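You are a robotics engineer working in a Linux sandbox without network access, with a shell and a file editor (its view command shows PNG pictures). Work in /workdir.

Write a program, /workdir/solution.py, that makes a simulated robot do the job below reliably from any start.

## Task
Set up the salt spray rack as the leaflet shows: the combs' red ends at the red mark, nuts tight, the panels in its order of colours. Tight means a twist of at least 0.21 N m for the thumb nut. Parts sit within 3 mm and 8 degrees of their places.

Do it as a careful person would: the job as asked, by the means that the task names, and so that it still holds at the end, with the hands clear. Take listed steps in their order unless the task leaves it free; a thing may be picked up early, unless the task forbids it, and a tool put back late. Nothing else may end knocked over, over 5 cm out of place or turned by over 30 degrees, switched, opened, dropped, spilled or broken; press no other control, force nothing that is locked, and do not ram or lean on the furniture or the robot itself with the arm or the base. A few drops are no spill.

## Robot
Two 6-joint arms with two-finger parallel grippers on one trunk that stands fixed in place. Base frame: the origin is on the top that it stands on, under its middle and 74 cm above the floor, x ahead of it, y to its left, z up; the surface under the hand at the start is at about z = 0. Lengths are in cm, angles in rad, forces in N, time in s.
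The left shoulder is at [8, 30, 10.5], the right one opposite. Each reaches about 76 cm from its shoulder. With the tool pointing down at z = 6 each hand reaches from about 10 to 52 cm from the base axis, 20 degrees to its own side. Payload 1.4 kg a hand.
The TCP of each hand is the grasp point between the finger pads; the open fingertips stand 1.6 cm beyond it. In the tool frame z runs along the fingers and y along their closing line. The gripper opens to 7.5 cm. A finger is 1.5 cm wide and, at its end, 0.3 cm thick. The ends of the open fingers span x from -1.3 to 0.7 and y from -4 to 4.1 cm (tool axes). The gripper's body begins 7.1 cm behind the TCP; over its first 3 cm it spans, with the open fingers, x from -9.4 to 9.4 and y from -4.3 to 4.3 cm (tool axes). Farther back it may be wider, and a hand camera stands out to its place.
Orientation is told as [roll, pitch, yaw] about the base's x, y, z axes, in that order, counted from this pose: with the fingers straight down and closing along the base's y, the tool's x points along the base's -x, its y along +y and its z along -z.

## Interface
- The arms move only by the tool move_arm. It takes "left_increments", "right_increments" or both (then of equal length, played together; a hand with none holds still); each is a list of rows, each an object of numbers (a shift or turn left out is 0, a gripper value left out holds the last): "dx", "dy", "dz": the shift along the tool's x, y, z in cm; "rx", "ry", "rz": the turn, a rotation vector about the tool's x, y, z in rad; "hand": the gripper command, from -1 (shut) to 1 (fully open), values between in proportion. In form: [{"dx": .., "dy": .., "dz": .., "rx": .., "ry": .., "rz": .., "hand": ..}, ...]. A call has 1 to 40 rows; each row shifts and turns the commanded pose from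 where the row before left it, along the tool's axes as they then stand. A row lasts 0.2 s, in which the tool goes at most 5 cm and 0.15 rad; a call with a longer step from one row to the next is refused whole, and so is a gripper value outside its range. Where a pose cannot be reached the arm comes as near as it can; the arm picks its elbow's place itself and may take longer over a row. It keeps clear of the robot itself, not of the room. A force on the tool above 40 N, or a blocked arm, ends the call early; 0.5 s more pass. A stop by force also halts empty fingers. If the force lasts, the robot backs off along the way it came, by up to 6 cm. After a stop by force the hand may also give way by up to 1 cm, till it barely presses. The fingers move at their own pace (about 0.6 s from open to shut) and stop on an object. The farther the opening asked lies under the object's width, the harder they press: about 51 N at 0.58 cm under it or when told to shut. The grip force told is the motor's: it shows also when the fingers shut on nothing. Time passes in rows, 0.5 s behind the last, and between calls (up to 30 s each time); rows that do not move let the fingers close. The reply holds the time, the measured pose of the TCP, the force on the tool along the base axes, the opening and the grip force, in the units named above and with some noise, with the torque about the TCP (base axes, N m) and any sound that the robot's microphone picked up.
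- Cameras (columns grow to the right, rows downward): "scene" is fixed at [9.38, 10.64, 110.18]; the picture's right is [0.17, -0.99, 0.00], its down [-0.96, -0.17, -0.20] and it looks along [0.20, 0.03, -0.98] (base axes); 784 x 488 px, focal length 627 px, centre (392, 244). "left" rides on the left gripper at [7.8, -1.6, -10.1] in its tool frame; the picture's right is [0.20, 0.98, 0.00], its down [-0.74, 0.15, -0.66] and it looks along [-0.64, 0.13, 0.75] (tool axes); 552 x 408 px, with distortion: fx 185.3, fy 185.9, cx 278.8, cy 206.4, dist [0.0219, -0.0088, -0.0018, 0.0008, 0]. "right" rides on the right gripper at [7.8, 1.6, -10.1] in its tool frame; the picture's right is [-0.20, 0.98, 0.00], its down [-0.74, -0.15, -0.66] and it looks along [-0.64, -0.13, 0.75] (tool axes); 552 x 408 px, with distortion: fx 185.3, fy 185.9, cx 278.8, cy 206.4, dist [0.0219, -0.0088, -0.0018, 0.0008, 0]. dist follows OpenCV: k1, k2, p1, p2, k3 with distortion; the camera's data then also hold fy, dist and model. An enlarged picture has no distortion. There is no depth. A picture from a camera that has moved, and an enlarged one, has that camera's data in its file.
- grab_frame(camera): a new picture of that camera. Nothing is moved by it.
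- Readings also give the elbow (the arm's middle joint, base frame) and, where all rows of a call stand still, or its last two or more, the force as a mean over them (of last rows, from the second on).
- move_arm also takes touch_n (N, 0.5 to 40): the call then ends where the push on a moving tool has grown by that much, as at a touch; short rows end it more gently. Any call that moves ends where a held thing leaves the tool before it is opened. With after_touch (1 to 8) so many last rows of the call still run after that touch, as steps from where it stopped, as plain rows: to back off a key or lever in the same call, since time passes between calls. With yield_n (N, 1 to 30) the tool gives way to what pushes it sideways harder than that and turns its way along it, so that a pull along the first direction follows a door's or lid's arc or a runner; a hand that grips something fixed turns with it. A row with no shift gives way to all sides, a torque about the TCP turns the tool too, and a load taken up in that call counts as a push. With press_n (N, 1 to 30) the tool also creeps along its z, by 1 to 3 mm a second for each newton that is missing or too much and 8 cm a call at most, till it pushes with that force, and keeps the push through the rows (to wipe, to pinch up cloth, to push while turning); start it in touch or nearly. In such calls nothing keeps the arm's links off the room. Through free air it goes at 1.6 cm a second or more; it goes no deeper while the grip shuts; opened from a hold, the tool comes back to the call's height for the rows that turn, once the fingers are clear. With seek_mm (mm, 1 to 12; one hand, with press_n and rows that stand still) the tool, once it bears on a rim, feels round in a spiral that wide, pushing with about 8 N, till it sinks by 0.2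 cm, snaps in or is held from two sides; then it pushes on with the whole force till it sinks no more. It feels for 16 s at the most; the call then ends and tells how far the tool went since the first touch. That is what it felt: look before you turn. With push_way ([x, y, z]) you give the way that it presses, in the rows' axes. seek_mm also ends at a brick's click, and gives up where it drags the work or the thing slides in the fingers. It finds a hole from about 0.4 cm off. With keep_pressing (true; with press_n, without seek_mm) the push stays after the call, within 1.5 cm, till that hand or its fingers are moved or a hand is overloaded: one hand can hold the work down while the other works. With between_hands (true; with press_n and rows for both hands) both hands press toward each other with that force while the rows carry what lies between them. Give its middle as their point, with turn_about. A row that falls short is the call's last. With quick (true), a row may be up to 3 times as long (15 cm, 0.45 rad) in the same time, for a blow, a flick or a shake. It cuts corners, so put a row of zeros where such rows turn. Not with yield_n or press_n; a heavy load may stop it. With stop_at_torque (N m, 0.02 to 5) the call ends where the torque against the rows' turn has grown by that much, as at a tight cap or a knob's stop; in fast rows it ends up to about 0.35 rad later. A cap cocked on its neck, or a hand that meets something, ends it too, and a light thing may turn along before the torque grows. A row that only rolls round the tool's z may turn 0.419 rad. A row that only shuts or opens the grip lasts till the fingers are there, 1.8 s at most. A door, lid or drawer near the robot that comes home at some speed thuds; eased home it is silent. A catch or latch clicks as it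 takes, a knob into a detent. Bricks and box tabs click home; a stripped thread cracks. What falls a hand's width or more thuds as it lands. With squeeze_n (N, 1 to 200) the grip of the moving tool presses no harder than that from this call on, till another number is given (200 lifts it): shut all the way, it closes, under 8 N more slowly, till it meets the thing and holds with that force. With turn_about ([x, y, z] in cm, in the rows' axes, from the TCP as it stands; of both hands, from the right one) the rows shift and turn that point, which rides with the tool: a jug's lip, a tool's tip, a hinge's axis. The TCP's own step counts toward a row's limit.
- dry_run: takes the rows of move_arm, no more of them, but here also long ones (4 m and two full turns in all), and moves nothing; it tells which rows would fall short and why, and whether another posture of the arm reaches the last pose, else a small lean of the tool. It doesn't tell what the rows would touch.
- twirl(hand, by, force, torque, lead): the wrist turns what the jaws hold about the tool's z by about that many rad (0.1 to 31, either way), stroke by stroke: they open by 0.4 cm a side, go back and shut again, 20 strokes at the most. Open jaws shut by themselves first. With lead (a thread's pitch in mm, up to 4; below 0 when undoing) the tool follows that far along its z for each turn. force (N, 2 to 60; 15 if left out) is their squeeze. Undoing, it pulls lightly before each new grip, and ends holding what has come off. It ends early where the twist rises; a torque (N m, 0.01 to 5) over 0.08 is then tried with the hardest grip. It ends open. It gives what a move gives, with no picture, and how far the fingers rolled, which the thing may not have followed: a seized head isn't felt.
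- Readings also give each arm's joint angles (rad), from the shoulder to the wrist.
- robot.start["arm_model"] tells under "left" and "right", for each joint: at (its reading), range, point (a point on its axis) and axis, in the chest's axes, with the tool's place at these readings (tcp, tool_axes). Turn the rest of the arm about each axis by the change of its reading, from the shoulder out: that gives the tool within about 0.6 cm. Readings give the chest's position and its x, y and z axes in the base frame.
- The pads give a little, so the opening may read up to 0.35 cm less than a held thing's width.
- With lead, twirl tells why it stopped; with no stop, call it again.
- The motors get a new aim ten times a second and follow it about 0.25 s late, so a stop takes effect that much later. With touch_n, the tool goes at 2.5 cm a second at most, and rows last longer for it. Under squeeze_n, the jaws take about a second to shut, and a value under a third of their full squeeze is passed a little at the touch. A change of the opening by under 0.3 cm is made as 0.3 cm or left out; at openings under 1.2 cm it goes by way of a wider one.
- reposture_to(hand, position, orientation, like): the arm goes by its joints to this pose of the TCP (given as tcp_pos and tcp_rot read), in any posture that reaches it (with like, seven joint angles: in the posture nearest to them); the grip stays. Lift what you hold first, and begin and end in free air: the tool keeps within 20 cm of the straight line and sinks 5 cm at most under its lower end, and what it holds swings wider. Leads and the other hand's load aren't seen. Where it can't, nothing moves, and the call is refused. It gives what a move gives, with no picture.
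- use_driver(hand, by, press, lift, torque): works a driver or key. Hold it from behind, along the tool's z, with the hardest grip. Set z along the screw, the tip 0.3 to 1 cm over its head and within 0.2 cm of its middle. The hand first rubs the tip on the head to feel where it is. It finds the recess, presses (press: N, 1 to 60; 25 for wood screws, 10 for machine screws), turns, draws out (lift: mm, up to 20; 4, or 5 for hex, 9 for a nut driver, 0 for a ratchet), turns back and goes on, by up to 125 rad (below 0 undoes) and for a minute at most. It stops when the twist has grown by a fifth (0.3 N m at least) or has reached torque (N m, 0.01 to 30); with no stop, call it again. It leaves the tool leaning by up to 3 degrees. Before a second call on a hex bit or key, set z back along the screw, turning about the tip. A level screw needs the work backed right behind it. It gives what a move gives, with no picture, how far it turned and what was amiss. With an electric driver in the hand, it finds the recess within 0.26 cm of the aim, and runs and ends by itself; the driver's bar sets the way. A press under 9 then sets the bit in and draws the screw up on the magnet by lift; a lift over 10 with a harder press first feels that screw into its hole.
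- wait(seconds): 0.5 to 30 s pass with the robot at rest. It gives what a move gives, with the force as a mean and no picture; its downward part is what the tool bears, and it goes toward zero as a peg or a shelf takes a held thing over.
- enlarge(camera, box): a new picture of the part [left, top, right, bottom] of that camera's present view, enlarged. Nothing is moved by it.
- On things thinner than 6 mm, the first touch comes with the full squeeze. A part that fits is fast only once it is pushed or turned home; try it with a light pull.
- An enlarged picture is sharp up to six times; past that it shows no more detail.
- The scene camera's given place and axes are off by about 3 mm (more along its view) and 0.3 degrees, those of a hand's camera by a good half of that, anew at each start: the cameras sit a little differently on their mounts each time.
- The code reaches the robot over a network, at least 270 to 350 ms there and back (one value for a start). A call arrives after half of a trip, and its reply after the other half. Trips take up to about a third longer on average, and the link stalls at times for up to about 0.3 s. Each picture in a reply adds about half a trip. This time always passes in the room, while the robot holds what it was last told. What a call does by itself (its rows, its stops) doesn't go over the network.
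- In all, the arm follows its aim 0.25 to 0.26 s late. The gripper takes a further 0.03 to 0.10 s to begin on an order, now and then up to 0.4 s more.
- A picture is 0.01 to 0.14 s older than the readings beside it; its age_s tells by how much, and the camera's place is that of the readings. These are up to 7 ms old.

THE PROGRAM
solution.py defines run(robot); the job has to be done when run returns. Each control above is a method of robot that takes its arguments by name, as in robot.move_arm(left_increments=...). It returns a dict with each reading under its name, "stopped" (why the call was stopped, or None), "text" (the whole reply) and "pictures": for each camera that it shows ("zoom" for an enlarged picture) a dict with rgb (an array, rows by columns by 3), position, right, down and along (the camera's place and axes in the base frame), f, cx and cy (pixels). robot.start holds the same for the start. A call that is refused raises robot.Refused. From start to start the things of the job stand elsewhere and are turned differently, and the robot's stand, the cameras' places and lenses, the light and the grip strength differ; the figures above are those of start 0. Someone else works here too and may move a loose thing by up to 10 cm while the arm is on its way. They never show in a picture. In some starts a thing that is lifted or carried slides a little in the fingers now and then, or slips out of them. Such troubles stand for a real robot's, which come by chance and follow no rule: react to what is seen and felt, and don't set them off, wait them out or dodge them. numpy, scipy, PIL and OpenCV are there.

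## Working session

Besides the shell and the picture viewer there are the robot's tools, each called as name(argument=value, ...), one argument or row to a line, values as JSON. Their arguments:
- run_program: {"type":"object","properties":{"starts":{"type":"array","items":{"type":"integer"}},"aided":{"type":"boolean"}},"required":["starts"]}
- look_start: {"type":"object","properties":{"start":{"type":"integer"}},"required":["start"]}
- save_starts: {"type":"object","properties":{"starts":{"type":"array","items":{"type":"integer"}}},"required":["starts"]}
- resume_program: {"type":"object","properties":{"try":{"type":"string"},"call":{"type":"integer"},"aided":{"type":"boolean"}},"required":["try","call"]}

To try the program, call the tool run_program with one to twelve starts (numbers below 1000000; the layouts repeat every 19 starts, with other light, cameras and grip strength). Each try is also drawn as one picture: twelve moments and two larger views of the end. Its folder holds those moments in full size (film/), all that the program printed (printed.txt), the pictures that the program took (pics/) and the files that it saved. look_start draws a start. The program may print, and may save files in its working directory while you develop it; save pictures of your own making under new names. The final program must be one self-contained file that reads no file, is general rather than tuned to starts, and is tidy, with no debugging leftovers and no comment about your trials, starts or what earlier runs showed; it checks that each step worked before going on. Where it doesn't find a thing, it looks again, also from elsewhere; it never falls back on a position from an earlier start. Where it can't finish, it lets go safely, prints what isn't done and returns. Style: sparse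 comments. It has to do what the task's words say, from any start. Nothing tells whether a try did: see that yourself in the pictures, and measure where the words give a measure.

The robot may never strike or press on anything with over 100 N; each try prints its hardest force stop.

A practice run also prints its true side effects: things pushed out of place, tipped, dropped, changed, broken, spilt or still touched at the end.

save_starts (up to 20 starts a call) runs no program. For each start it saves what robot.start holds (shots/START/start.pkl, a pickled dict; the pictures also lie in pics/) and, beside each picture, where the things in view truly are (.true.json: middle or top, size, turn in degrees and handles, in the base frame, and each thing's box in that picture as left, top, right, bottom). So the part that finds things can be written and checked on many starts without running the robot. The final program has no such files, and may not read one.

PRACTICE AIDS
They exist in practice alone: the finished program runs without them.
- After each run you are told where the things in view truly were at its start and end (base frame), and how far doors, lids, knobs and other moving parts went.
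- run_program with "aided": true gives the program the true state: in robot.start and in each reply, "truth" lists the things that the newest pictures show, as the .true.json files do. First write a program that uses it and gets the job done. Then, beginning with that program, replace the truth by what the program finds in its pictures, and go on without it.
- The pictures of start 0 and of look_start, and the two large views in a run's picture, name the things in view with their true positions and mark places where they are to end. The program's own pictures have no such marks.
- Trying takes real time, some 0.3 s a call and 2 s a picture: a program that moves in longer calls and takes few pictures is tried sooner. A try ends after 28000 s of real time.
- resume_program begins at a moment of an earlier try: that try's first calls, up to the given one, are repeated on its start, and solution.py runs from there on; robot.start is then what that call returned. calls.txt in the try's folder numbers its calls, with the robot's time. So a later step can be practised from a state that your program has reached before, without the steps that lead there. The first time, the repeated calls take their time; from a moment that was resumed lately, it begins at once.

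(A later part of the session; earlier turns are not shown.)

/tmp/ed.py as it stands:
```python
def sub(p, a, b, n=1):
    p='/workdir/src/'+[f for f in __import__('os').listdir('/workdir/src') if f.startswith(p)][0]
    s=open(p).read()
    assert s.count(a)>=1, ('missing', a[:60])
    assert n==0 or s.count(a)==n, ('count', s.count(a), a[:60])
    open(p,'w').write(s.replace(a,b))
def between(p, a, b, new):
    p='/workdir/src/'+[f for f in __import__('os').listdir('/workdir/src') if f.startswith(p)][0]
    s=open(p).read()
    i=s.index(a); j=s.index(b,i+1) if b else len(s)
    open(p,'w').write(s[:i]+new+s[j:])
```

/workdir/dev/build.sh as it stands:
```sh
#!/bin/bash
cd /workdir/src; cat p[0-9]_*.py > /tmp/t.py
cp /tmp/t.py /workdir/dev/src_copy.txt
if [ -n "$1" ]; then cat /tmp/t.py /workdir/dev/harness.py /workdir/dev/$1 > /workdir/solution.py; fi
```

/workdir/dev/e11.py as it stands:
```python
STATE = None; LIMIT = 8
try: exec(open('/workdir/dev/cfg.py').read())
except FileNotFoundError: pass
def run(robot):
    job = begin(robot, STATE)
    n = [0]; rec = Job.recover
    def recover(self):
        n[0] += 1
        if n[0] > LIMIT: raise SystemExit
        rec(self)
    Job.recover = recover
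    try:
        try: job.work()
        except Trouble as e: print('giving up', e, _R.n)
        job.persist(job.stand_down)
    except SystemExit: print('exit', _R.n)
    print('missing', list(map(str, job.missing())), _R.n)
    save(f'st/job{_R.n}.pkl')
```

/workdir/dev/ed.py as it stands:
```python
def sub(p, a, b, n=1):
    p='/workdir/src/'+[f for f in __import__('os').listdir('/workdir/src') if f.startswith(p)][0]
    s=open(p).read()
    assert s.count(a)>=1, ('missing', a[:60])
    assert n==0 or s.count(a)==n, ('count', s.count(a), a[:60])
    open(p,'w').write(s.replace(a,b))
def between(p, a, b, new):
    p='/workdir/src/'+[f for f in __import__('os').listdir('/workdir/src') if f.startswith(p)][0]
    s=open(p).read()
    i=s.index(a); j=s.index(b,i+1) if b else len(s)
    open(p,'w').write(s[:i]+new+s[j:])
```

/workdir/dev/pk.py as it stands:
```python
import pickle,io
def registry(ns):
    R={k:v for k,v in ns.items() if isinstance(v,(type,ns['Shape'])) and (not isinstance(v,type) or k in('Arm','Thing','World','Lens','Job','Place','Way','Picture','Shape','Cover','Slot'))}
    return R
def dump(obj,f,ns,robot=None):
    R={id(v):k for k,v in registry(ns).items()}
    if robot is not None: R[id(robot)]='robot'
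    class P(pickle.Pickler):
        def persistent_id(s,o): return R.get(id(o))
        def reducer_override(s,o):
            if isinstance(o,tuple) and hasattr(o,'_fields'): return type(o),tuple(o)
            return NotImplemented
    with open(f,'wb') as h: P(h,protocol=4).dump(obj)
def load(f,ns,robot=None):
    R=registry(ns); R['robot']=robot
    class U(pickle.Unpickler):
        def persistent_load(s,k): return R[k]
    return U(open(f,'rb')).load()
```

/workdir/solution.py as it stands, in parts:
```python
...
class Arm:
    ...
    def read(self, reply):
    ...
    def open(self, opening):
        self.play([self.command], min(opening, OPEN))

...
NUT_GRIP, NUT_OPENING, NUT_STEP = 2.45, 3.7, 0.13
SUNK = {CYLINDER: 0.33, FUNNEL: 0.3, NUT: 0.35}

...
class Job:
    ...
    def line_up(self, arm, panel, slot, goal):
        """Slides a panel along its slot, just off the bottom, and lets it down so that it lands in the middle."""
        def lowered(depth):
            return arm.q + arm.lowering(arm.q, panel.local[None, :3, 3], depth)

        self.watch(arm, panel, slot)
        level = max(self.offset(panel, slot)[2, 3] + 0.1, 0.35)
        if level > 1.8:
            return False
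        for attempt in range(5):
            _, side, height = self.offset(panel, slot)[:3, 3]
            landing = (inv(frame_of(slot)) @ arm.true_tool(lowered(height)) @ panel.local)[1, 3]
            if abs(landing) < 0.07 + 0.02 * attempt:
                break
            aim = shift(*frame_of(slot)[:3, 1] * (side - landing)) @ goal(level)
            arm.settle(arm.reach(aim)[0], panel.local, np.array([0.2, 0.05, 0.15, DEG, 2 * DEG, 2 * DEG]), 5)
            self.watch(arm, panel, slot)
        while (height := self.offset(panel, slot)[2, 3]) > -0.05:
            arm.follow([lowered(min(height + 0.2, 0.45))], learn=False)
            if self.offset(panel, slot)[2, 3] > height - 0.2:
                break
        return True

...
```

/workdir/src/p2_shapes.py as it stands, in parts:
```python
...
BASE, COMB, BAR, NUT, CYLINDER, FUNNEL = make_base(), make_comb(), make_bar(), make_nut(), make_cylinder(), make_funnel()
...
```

```bash
cd /workdir; cat src/p6_grips.py
```

```text
# ---------------------------------------------------------------- grips

class Handling:
    """How a part is held and set in: its grips (tool poses in its frame), and how deep and exact its seat is."""

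    def __init__(self, shape, squeeze, depth, tolerance, relays):
        self.shape, self.squeeze, self.depth = shape, squeeze, depth
        self.tolerance = np.array(tolerance) * np.repeat([1, DEG], 3)
        self.relays = np.array([shape.rests[i] for i in relays])
        self.twins = rz(np.arange(0, 360, 15) * DEG) if shape.round else np.array(shape.twins)
        self.rows = []

    def add(self, frame, width, pitches, beyond, cost=0.0, per_pitch=0.3, final=180, skews=(0,)):
        """Grips that close along the frame's y, with its origin so far beyond the TCP.

        Those pitched by more than final cannot set the part in; skewed fingers turn it as they shut."""
        hand = arm_balls(0, min(width + 1.0, OPEN))
        hand = hand[hand[:, 4] == 6]
        for pitch, flip in itertools.product(pitches, (0,) if self.shape.round else (0, np.pi)):
            G = ry(pitch * DEG) @ rz(flip) @ DOWN @ shift(z=-beyond)
            X = apply(frame @ G, hand[:, :3])
            if min(((X @ S[:, :3].T + S[:, 3]).max(1) - hand[:, 3]).min() for S in self.shape.solids) > 0.1:
                self.rows += [(frame @ G, frame @ rz(skew * DEG) @ G, width, width + abs(skew) / 25,
                               cost + per_pitch * abs(pitch) / 30 + abs(skew) / 7, 0 if abs(pitch) <= final else np.inf)
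                              for skew in skews]
        self.grips, self.approaches, self.widths, self.spans, self.costs, self.final = map(np.array, zip(*self.rows))


def make_handling():
    comb = Handling(COMB, 200, 0.5, (0.07, 0.05, 0.12, 1.5, 0.4, 0.15), [0])
    for x in (-9, -6, -3, -1.5, 0, 1.5, 3, 6, 9):
        comb.add(shift(x, 0, 2.05), 1.2, range(-40, 41, 10), 0.7, 0.04 * x * x, 0.5, final=180 if abs(x) < 7 else -1)
    for x, k in itertools.product((-7, -3, 3, 7), (-1, 1)):
        comb.add(shift(x, 0, 1.6) @ rx(k * np.pi / 2), 3.2, range(-30, 31, 15), 1.35, 2 + 0.04 * x * x, final=-1)
    bar = Handling(BAR, 200, 2.5, (0.07, 0.07, 0.15, 1.2, 1.2, 1.5), [0])
    for y, pitch, (beyond, cost) in itertools.product((-2.6, -1.5, -0.75, 0, 0.75, 1.5, 2.6), range(-40, 41, 10), ((1.37, 0), (1.6, 0.6))):
        bar.add(shift(y=y) @ rz(np.pi / 2), 2.0, [pitch], beyond + 0.55 * abs(np.tan(pitch * DEG)), cost + 0.3 * abs(y), 0.6,
                skews=(0,) if cost or abs(y) == 0.75 else (-25, 0, 25))
    for y in (-2, 0, 2):
        bar.add(shift(y=y) @ ry(np.pi / 2) @ rz(np.pi / 2), 1.0, range(-45, 46, 15), 1.2, 2, final=-1)
    nut = Handling(NUT, 200, 0.8, (0.05, 0.05, 0.12, 1.0, 1.0, 4), [0, 1, 2])
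    nut.add(shift(z=1.1), 2.8, range(-180, 180, 15), 1.1, 0, 0.5, final=0)
    nut.add(shift(z=0.8) @ rx(np.pi / 2), 1.6, (0,), 1.0, 2, final=-1)
    cylinder = Handling(CYLINDER, 25, 0.55, (0.06, 0.06, 0.12, 1.0, 1.0, 4), [0])
    for z, cost in ((8.4, 0), (7, 0.2), (5.5, 0.5), (3, 1)):
        cylinder.add(shift(z=z), 2.9, range(-130, 131, 10), 0.3, cost, 0.2)
    funnel = Handling(FUNNEL, 15, 4.4, (0.2, 0.2, 0.25, 1.2, 1.2, 4), [1, 2])
    funnel.add(shift(z=7.4), 5.8, range(-180, 180, 5), 0.5, 0, 0.2)
    funnel.add(shift(z=1.8), 0.8, [k * p for k in (-1, 1) for p in range(80, 181, 20)], 0.9, 1, 0, final=-1)
    panel = Handling(PANEL, 200, 2.55, (0.06, 0.1, 0.15, 0.8, 1.0, 0.7), [])
    for y, z, cost in ((0, 8.7, 0), (1.1, 8.7, 0.1), (2.2, 8.7, 0.3), (2.8, 7.8, 1), (2.2, 7, 0.6), (2.2, 5, 1), (2.2, 2.5, 2)):
        for k in (-1, 1) if y else (1,):
            pitches = [p for p in range(-176, 180, 8) if np.sin(p * DEG) * -k * y / 3.5 + np.cos(p * DEG) * (z - 5) / 5 > 0.3]
            panel.add(shift(0, k * y, z) @ rz(np.pi / 2), 0.2, pitches, 0.7, cost, 0.2)
    panel.add(shift(z=9), 7.0, range(-50, 51, 10), 0.7, 14, 0.2)
    for z, k, tilt in itertools.product((1.4, 3.2, 5, 6.8, 8.6), (-90, 90), (-20, 0, 20)):
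        panel.add(shift(z=z), 7.0, [k + tilt], 1.66 + 0.6 * abs(np.tan(tilt * DEG)), 14 + abs(tilt) / 10, 0, final=180 if z > 6 else -1)
    hidden = -apply(inv(panel.grips), grid([0], [0], (0, 5)))[..., 0]  # its foot and middle, behind the fingers
    panel.costs += 6 * ramp(hidden, np.array([3, 2.2]), np.array([6.5, 3.8])).max(1) * (panel.widths < 1)
    return {h.shape: h for h in (comb, bar, nut, cylinder, funnel, panel)}


HANDLING = make_handling()
BACK, LET_GO = 3.5, 0.6
Place = namedtuple("Place", "parent pose depth")
Way = namedtuple("Way", "cost arm family twin opening")


class Slot:
    """A panel's place: in line with the slots of both combs as these sit in their grooves, and with the studs."""

    def __init__(self, world, x):
        self.world, self.parent, self.depth, self.x = world, world.base, HANDLING[PANEL].depth, x

    @property
    def pose(self):
        combs, bars = (np.array([t.local[:2, 3] for t in self.world.all(shape)]) for shape in (COMB, BAR))
        a, b = np.clip(combs[np.argsort(-combs[:, 1]), 0], -0.15, 0.15)
        y = np.clip((combs[:, 1].mean() + 2 * bars[:, 1].mean()) / 3, STUD_Y - 0.12, STUD_Y + 0.05)
        return shift(self.x + (a + b) / 2, y, PLATE + 0.8) @ rz((b - a) / (GROOVES[0] - GROOVES[1])) @ ry(LEAN)


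def frame_of(place):
    return place.parent.pose @ place.pose if place.parent else place.pose


def lift_for(place):
    return (place.depth + 1.2) * frame_of(place)[:3, 2] if place.parent else 3 * UP


def lift_of(thing):
    """The shift that takes a thing clear of where it lies."""
    if isinstance(thing.parent, Thing):
        return (HANDLING[thing.shape].depth + 1.2) * thing.pose[:3, 2] * np.sign(thing.pose[2, 2])
    return 3 * UP


def strain(arm, T, lift):
    """Joint angles at, behind and above tool poses, and a cost for nearness to limits and for a low camera."""
    q, room = arm.reach(np.stack([T, T @ shift(z=-BACK), shift(*lift) @ T]))
    room, height = room.min(0), T[..., 2, :3] @ arm.camera.local[:3, 3]
    return q, np.where(room > 0.03, 1.2 * ramp(room, 0.3, 0.03) + 1.5 * ramp(height, 8, 0), np.inf)


def first(items):
    return items[0]


class Planner:
    """Finds the next move that brings a part toward its place: directly, by way of a rest or from hand to hand.

    A plan is its cost, the first grip and what is then to be done with the part."""

    def __init__(self, world, thing, chance):
        self.world, self.thing, self.chance = world, thing, chance
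        self.handling = HANDLING[thing.shape]
        self.grips = self.handling.grips.copy()
        self.holder = thing.parent if isinstance(thing.parent, Arm) else None
        if self.holder:
            self.grips[self.holder.family] = inv(thing.local)
        self.rooms = {arm: Room(world, arm, without=thing, partner=REST) for arm in world.arms}

    def ways(self, arm, pose, grips, spans, costs, lift, gaps, limit):
        """For each grip the cheapest way to use it on the part at a pose; costs only rank the grips."""
        families = np.flatnonzero(np.isfinite(costs))
        q, cost = strain(arm, (pose @ self.handling.twins)[:, None] @ grips[families], lift)
        rank = (cost + costs[families] - 0.4 * RNG.gumbel(size=cost.shape)).ravel()
        j, i = np.unravel_index(np.argsort(rank)[:min(limit, np.isfinite(rank).sum())], cost.shape)
        found = {}
        for gap, extra in gaps if len(i) else ():
            opening = np.minimum(spans[families[i]] + gap, OPEN)
            clear = np.min([self.rooms[arm].clearance(Q[j, i], 1.5, opening) for Q in q], 0)
            clear += 0.2 * (arm is self.holder) * (families[i] == arm.family)
            tight = 2 * ramp(clear, 1.0, 0.1) + 2 * ramp(self.rooms[arm].own_gap(q[0][j, i], opening), 2.0, 0.2)
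            total = cost[j, i] + extra + tight + self.chance * RNG.uniform(size=len(i))
            for k in np.flatnonzero(clear > 0.08):
                way = Way(total[k], arm, families[i[k]], j[k], opening[k])
                found[way.family] = min(way, found.get(way.family, way), key=first)
        return found

    def taking(self, arm, pose, costs, lift, limit):
        return self.ways(arm, pose, self.handling.approaches, self.handling.spans, costs, lift, ((2.0, 0), (1.1, 0.8)), limit)

    def leaving(self, arm, pose, costs, lift, limit):
        return self.ways(arm, pose, self.grips, self.handling.widths, costs, lift, ((LET_GO, 0),), limit)

    def costs(self, ways):
        costs = self.handling.costs + np.inf
        costs[list(ways)] = [w.cost + self.handling.costs[w.family] for w in ways.values()]
        return costs

    def starts(self, arm, costs, limit):
        if self.holder:
            return {arm.family: Way(0.0, arm, arm.family, 0, 0)} if arm is self.holder else {}
        return self.taking(arm, self.thing.pose, costs, lift_of(self.thing), limit)

    def plan(self, place):
        arms, h = self.world.arms, self.handling
        target, lift, options = frame_of(place), lift_for(place), [(np.inf, None, None)]
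        for limit in (200, 500, 1500):
            ends = {arm: self.leaving(arm, target, h.costs + h.final, lift, limit) for arm in arms}
            if self.holder:
                only = np.where(np.arange(len(h.costs)) == self.holder.family, h.final, np.inf)
                ends[self.holder].update(self.leaving(self.holder, target, only, lift, limit))
            for arm in arms:
                options += [(start.cost + ends[arm][f].cost + h.costs[f], start, (place, h.twins[ends[arm][f].twin]))
                            for f, start in self.starts(arm, self.costs(ends[arm]), limit // 2).items() if f in ends[arm]]
            if min(options, key=first)[0] > 6:
                starts = {arm: self.starts(arm, h.costs, limit) for arm in arms}
                options += self.relays(starts, ends, limit // 6)
                if min(options, key=first)[0] > 14 and self.thing.shape is not NUT:
                    for giver, taker in (arms, arms[::-1]):
                        options += self.handovers(starts[giver], ends[taker], 30 * limit)
                        if len(options) == 1 and limit > 200:
                            options += self.handovers(starts[giver], self.givers(taker, ends[giver]), 30 * limit)
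            if len(options) > 1:
                return min(options, key=first)
        return None

    def aside(self, point):
        """A plan to put the part down well away from a point; one in hand may have to be let go a little above the table."""
        starts = {arm: self.starts(arm, self.handling.costs, 400) for arm in self.world.arms}
        for height in (0, 0.5, 1.2) if self.holder else (0,):
            options = [(cost + extra + 8 * ramp(norm(frame_of(place)[:2, 3] - point[:2]), 18, 5), start, (place, rest @ twin))
                       for extra, place, rest in self.stopovers([starts], point, height)
                       for cost, start, twin in self.settings(starts, place, rest, 60)]
            if options:
                return min(options, key=first)
        return None

    def draw(self, ways, size):
        costs = self.costs(ways)
        odds = np.exp(-0.7 * (costs - costs.min()))
        families = RNG.choice(len(costs), size, p=odds / odds.sum())
        return families, costs[families], RNG.integers(len(self.handling.twins), size=size)

    def holders(self):
        """Slots and sockets in which the part can wait, with what that costs."""
        world, shape = self.world, self.thing.shape
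        places = []
        if shape is PANEL:
            places = [(4, Slot(world, x)) for x in SLOTS]
            places += [(8, Place(world.block, shift(x, 0, 0.6), 2.0)) for x in BLOCK_SLOTS]
        if shape is FUNNEL:
            places = [(3, Place(world.all(STAND)[0], shift(x, 0, 1.0), 3.8)) for x in (-4.5, 4.5)]
        taken = [t.pose[:3, 3] for t in world.all(shape) if t.known and not isinstance(t.parent, Arm)]
        return [(cost, place, np.eye(4)) for cost, place in places
                if place.parent.known and all(norm(frame_of(place)[:3, 3] - p) > 2 for p in taken)]

    def stopovers(self, sides, avoid=None, height=0):
        """Places to put the part down that promise to suit the grips of all these sides."""
        h, balls, count = self.handling, self.thing.shape.balls, 700
        if not len(h.relays):
            return self.holders()
        y = np.clip(RNG.normal(size=count) * RNG.choice([10, 35], count), self.world.table[0] + 12, self.world.table[1] - 12)
        spots = shift(RNG.uniform(8, 50, count), y, height) @ rz(RNG.uniform(0, 2 * np.pi, count))
        rests = h.relays[RNG.integers(len(h.relays), size=count)]
        X = apply(spots @ rests, balls[:, :3])
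        gap = self.rooms[self.world.arms[0]].gaps(X, balls[:, 3], 3.0)
        free = (gap > 1.5) & (X[..., 0].min(1) > 0) & (np.abs(X[..., 1]).max(1) < 75)
        for point, distance in [(arm.root, 9) for arm in self.world.arms] + [(avoid, 12)] * (avoid is not None):
            free &= norm(X[..., :2] - point[:2], axis=2).min(1) > distance
        spots, rests, crowding = spots[free], rests[free], ramp(gap[free], 3, 1.5)
        guess = crowding
        for side in sides:
            least = np.full(len(spots), np.inf)
            for arm, ways in side.items():
                if ways and len(spots):
                    families, costs, twins = self.draw(ways, (len(spots), 20))
                    T = (spots @ rests)[:, None] @ h.twins[twins] @ self.grips[families]
                    least = np.minimum(least, (strain(arm, T, 3 * UP)[1] + costs).min(1))
            guess = guess + least
        return self.holders() + [(3 + crowding[k], Place(None, spots[k], 0.0), rests[k])
                                 for k in np.argsort(guess)[:min(8, np.isfinite(guess).sum())]]

    def settings(self, starts, place, rest, limit):
        h = self.handling
        for arm, ways in starts.items():
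            costs = self.costs(ways) + (h.final if place.parent else 0)
            for family, way in self.leaving(arm, frame_of(place) @ rest, costs, lift_for(place), limit).items():
                yield way.cost + costs[family], ways[family], h.twins[way.twin]

    def relays(self, starts, ends, limit):
        for extra, place, rest in self.stopovers([starts, ends]):
            down = min(self.settings(starts, place, rest, limit), key=first, default=None)
            up = [way.cost + self.costs(ways)[family] for arm, ways in ends.items() if down and ways for family, way
                  in self.taking(arm, frame_of(place) @ rest, self.costs(ways), lift_for(place), limit).items()]
            if up:
                yield extra + down[0] + min(up), down[1], (place, rest @ down[2])

    def givers(self, arm, ends):
        """Grips from which an arm can pass the part on."""
        ways = {f: Way(0.0, arm, f, 0, 0) for f in range(len(self.grips))}
        return {way.family: way._replace(cost=cost) for _ in range(4) for cost, way, _ in self.handovers(ways, ends, 6000)}

    def handovers(self, starts, ends, count):
        if not starts or not ends:
            return
        giver, taker, h = next(iter(starts.values())).arm, next(iter(ends.values())).arm, self.handling
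        (a, cost_a, _), (b, cost_b, twins) = self.draw(starts, count), self.draw(ends, count)
        Q = RNG.uniform([0.4, -0.6, -0.8, -1.6, -1.0, -1.7], [1.4, 0.7, 1.0, -0.25, 1.0, 1.7], (count, 6))
        A = giver.true_tool(Q * [-giver.side, 1, 1, 1, 1, 1])
        B = A @ inv(self.grips[a]) @ h.twins[twins] @ h.approaches[b]
        (qa, strain_a), (qb, strain_b) = strain(giver, A, 0 * UP), strain(taker, B, 0 * UP)
        cost = cost_a + cost_b + 0.5 * (strain_a + strain_b) + ramp(A[:, 2, 3], 20, 40)
        k = RNG.permutation(np.flatnonzero(np.isfinite(cost) & (A[:, 2, 3] > 14) & (h.spans == h.widths)[b]))[:count // 12]
        if not len(k):
            return
        opening = np.minimum(h.widths[b[k]] + 2.0, OPEN)
        give, take, clear = self.rooms[giver], self.rooms[taker], np.full(len(k), 2.0)
        for i, j in ((0, 0), (0, 1), (1, 0)):
            n = np.flatnonzero(clear > 0.5)
            X = give.points(giver.true_frames(qa[i, k[n]]), h.widths[a[k[n]]] + 1.2)
            Y = take.points(taker.true_frames(qb[j, k[n]]), opening[n])
            clear[n] = np.minimum.reduce([clear[n], between(X, give.balls[:, 3], Y, take.balls[:, 3]),
                                          X[..., 2].min(1) - 6, Y[..., 2].min(1) - 6]) if len(n) else 0
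        total = 8 + cost[k] + 3 * ramp(clear, 2, 0.5)
        for n in [n for n in np.argsort(total) if clear[n] > 0.5][:8]:
            i, carried = k[n], apply(A[k[n]] @ inv(self.grips[a[k[n]]]), h.shape.balls[:, :3])
            alone = [Room(self.world, arm, self.thing, partner=REST * [0, 3, 1, 1, 1, 1]).clearance(q[:2, i], 2.0).min()
                     for arm, q in ((giver, qa), (taker, qb))]
            if min(*alone, give.gaps(carried[None], h.shape.balls[:, 3], 2.0)[0]) > 1.5:
                yield total[n], starts[a[i]], (A[i], Way(0.0, taker, b[i], twins[i], opening[n]))


def next_move(world, parts, place, fixed, chance):
    """A thing and a plan for it: the handiest of some equal parts, or else a loose thing that is in the way."""
    held = [arm.held for arm in world.arms if arm.held]
    if held and held[0] not in parts:
        return held[0], Planner(world, held[0], chance).aside(held[0].last[:3, 3])
    parts = held or [t for t in parts if t.known]
    plans = [(thing, plan) for thing in parts if (plan := Planner(world, thing, chance).plan(place))]
    if plans:
        return min(plans, key=lambda p: p[1][0])
    if held:
        return held[0], Planner(world, held[0], chance).aside(held[0].last[:3, 3])
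    points = np.array([t.pose[:3, 3] for t in parts] + [frame_of(place)[:3, 3]])
    loose = [(norm(points - t.pose[:3, 3], axis=1).min(), t) for t in world.known()
             if t.shape in HANDLING and t.parent is None and t not in parts + fixed]
    for distance, other in sorted(loose, key=first)[:3]:
        pose, other.local = other.local, None
        helps = distance < 18 and any(Planner(world, thing, chance).plan(place) for thing in parts)
        other.local = pose
        if helps and (plan := Planner(world, other, chance).aside(pose[:3, 3])):
            return other, plan
    return parts[0], Planner(world, parts[0], chance).aside(parts[0].pose[:3, 3])
```

```bash
cd /workdir; ls -ld --time-style=full-iso runs/04[3-6]* | awk '{print $7,$9}'; ls -l --time-style=full-iso src solution.py view/s.png | awk '{print $7,$9}'; df -h /workdir | tail -1; du -sh runs
```

```text
03:42:03.832253648 runs/043_start36
04:27:02.040352265 runs/044_start30
04:38:05.952376531 runs/044_start33
03:50:44.716272686 runs/044_start34
04:17:15.300330820 runs/044_start37
04:20:17.664337486 runs/044_start38
04:21:27.616340042 runs/044_start39
04:08:25.352311451 runs/044_start41
04:11:04.048317251 runs/044_start44
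04:43:30.248388383 runs/044_start46
04:27:41.108353693 runs/044_start48
04:24:37.644346988 runs/044_start50
04:25:07.072348063 runs/044_start51
07:30:14.804754042 runs/045_start44
07:38:31.732772204 runs/046_start44
07:32:52.078743156 solution.py
07:38:58.132773169 view/s.png
 
 
 
23:26:02.628639775 p0_geom.py
03:21:15.605310276 p1_arm.py
01:49:56.114868489 p2_shapes.py
23:07:45.125629821 p3_vision.py
07:06:36.951815491 p4_world.py
03:19:45.685637526 p5_plan.py
07:31:50.092434561 p6_grips.py
07:31:27.580118913 p7_job.py
/dev/vda        252G  6.9G   75G   9% /
5.4G	runs
```

```bash
cd /workdir/dev; python - <<'E'
from ed import *
sub('p7',"@ panel.local)[1, 3]\n            if abs(landing)","@ panel.local)[1, 3] + HELD_BIAS\n            if abs(landing)")
sub('p7',"SUNK = {CYLINDER","HELD_BIAS = 0.04  # a panel in the hand is seen this much too near the rack's front\nSUNK = {CYLINDER")
E
./build.sh e11.py; cd ..; python -c "import ast;ast.parse(open('solution.py').read())"; grep -n "HELD_BIAS" solution.py; grep -n "STUD_Y" src/p2_shapes.py | head -3
```

```text
1765:HELD_BIAS = 0.04  # a panel in the hand is seen this much too near the rack's front
2182:            landing = (inv(frame_of(slot)) @ arm.true_tool(lowered(height)) @ panel.local)[1, 3] + HELD_BIAS
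7:STUD_X, STUD_Y, STUD_TOP = 13.8, -3.7, 4.9
90:        s.solid(lathe([(0.39, PLATE), (0.39, STUD_TOP - 0.12), (0.29, STUD_TOP)], (k * STUD_X, STUD_Y), 16), WHITE,
282:SEATS = {COMB: shift(0, GROOVES, PLATE), BAR: shift([-STUD_X, STUD_X], STUD_Y, PLATE + 1.5),
```

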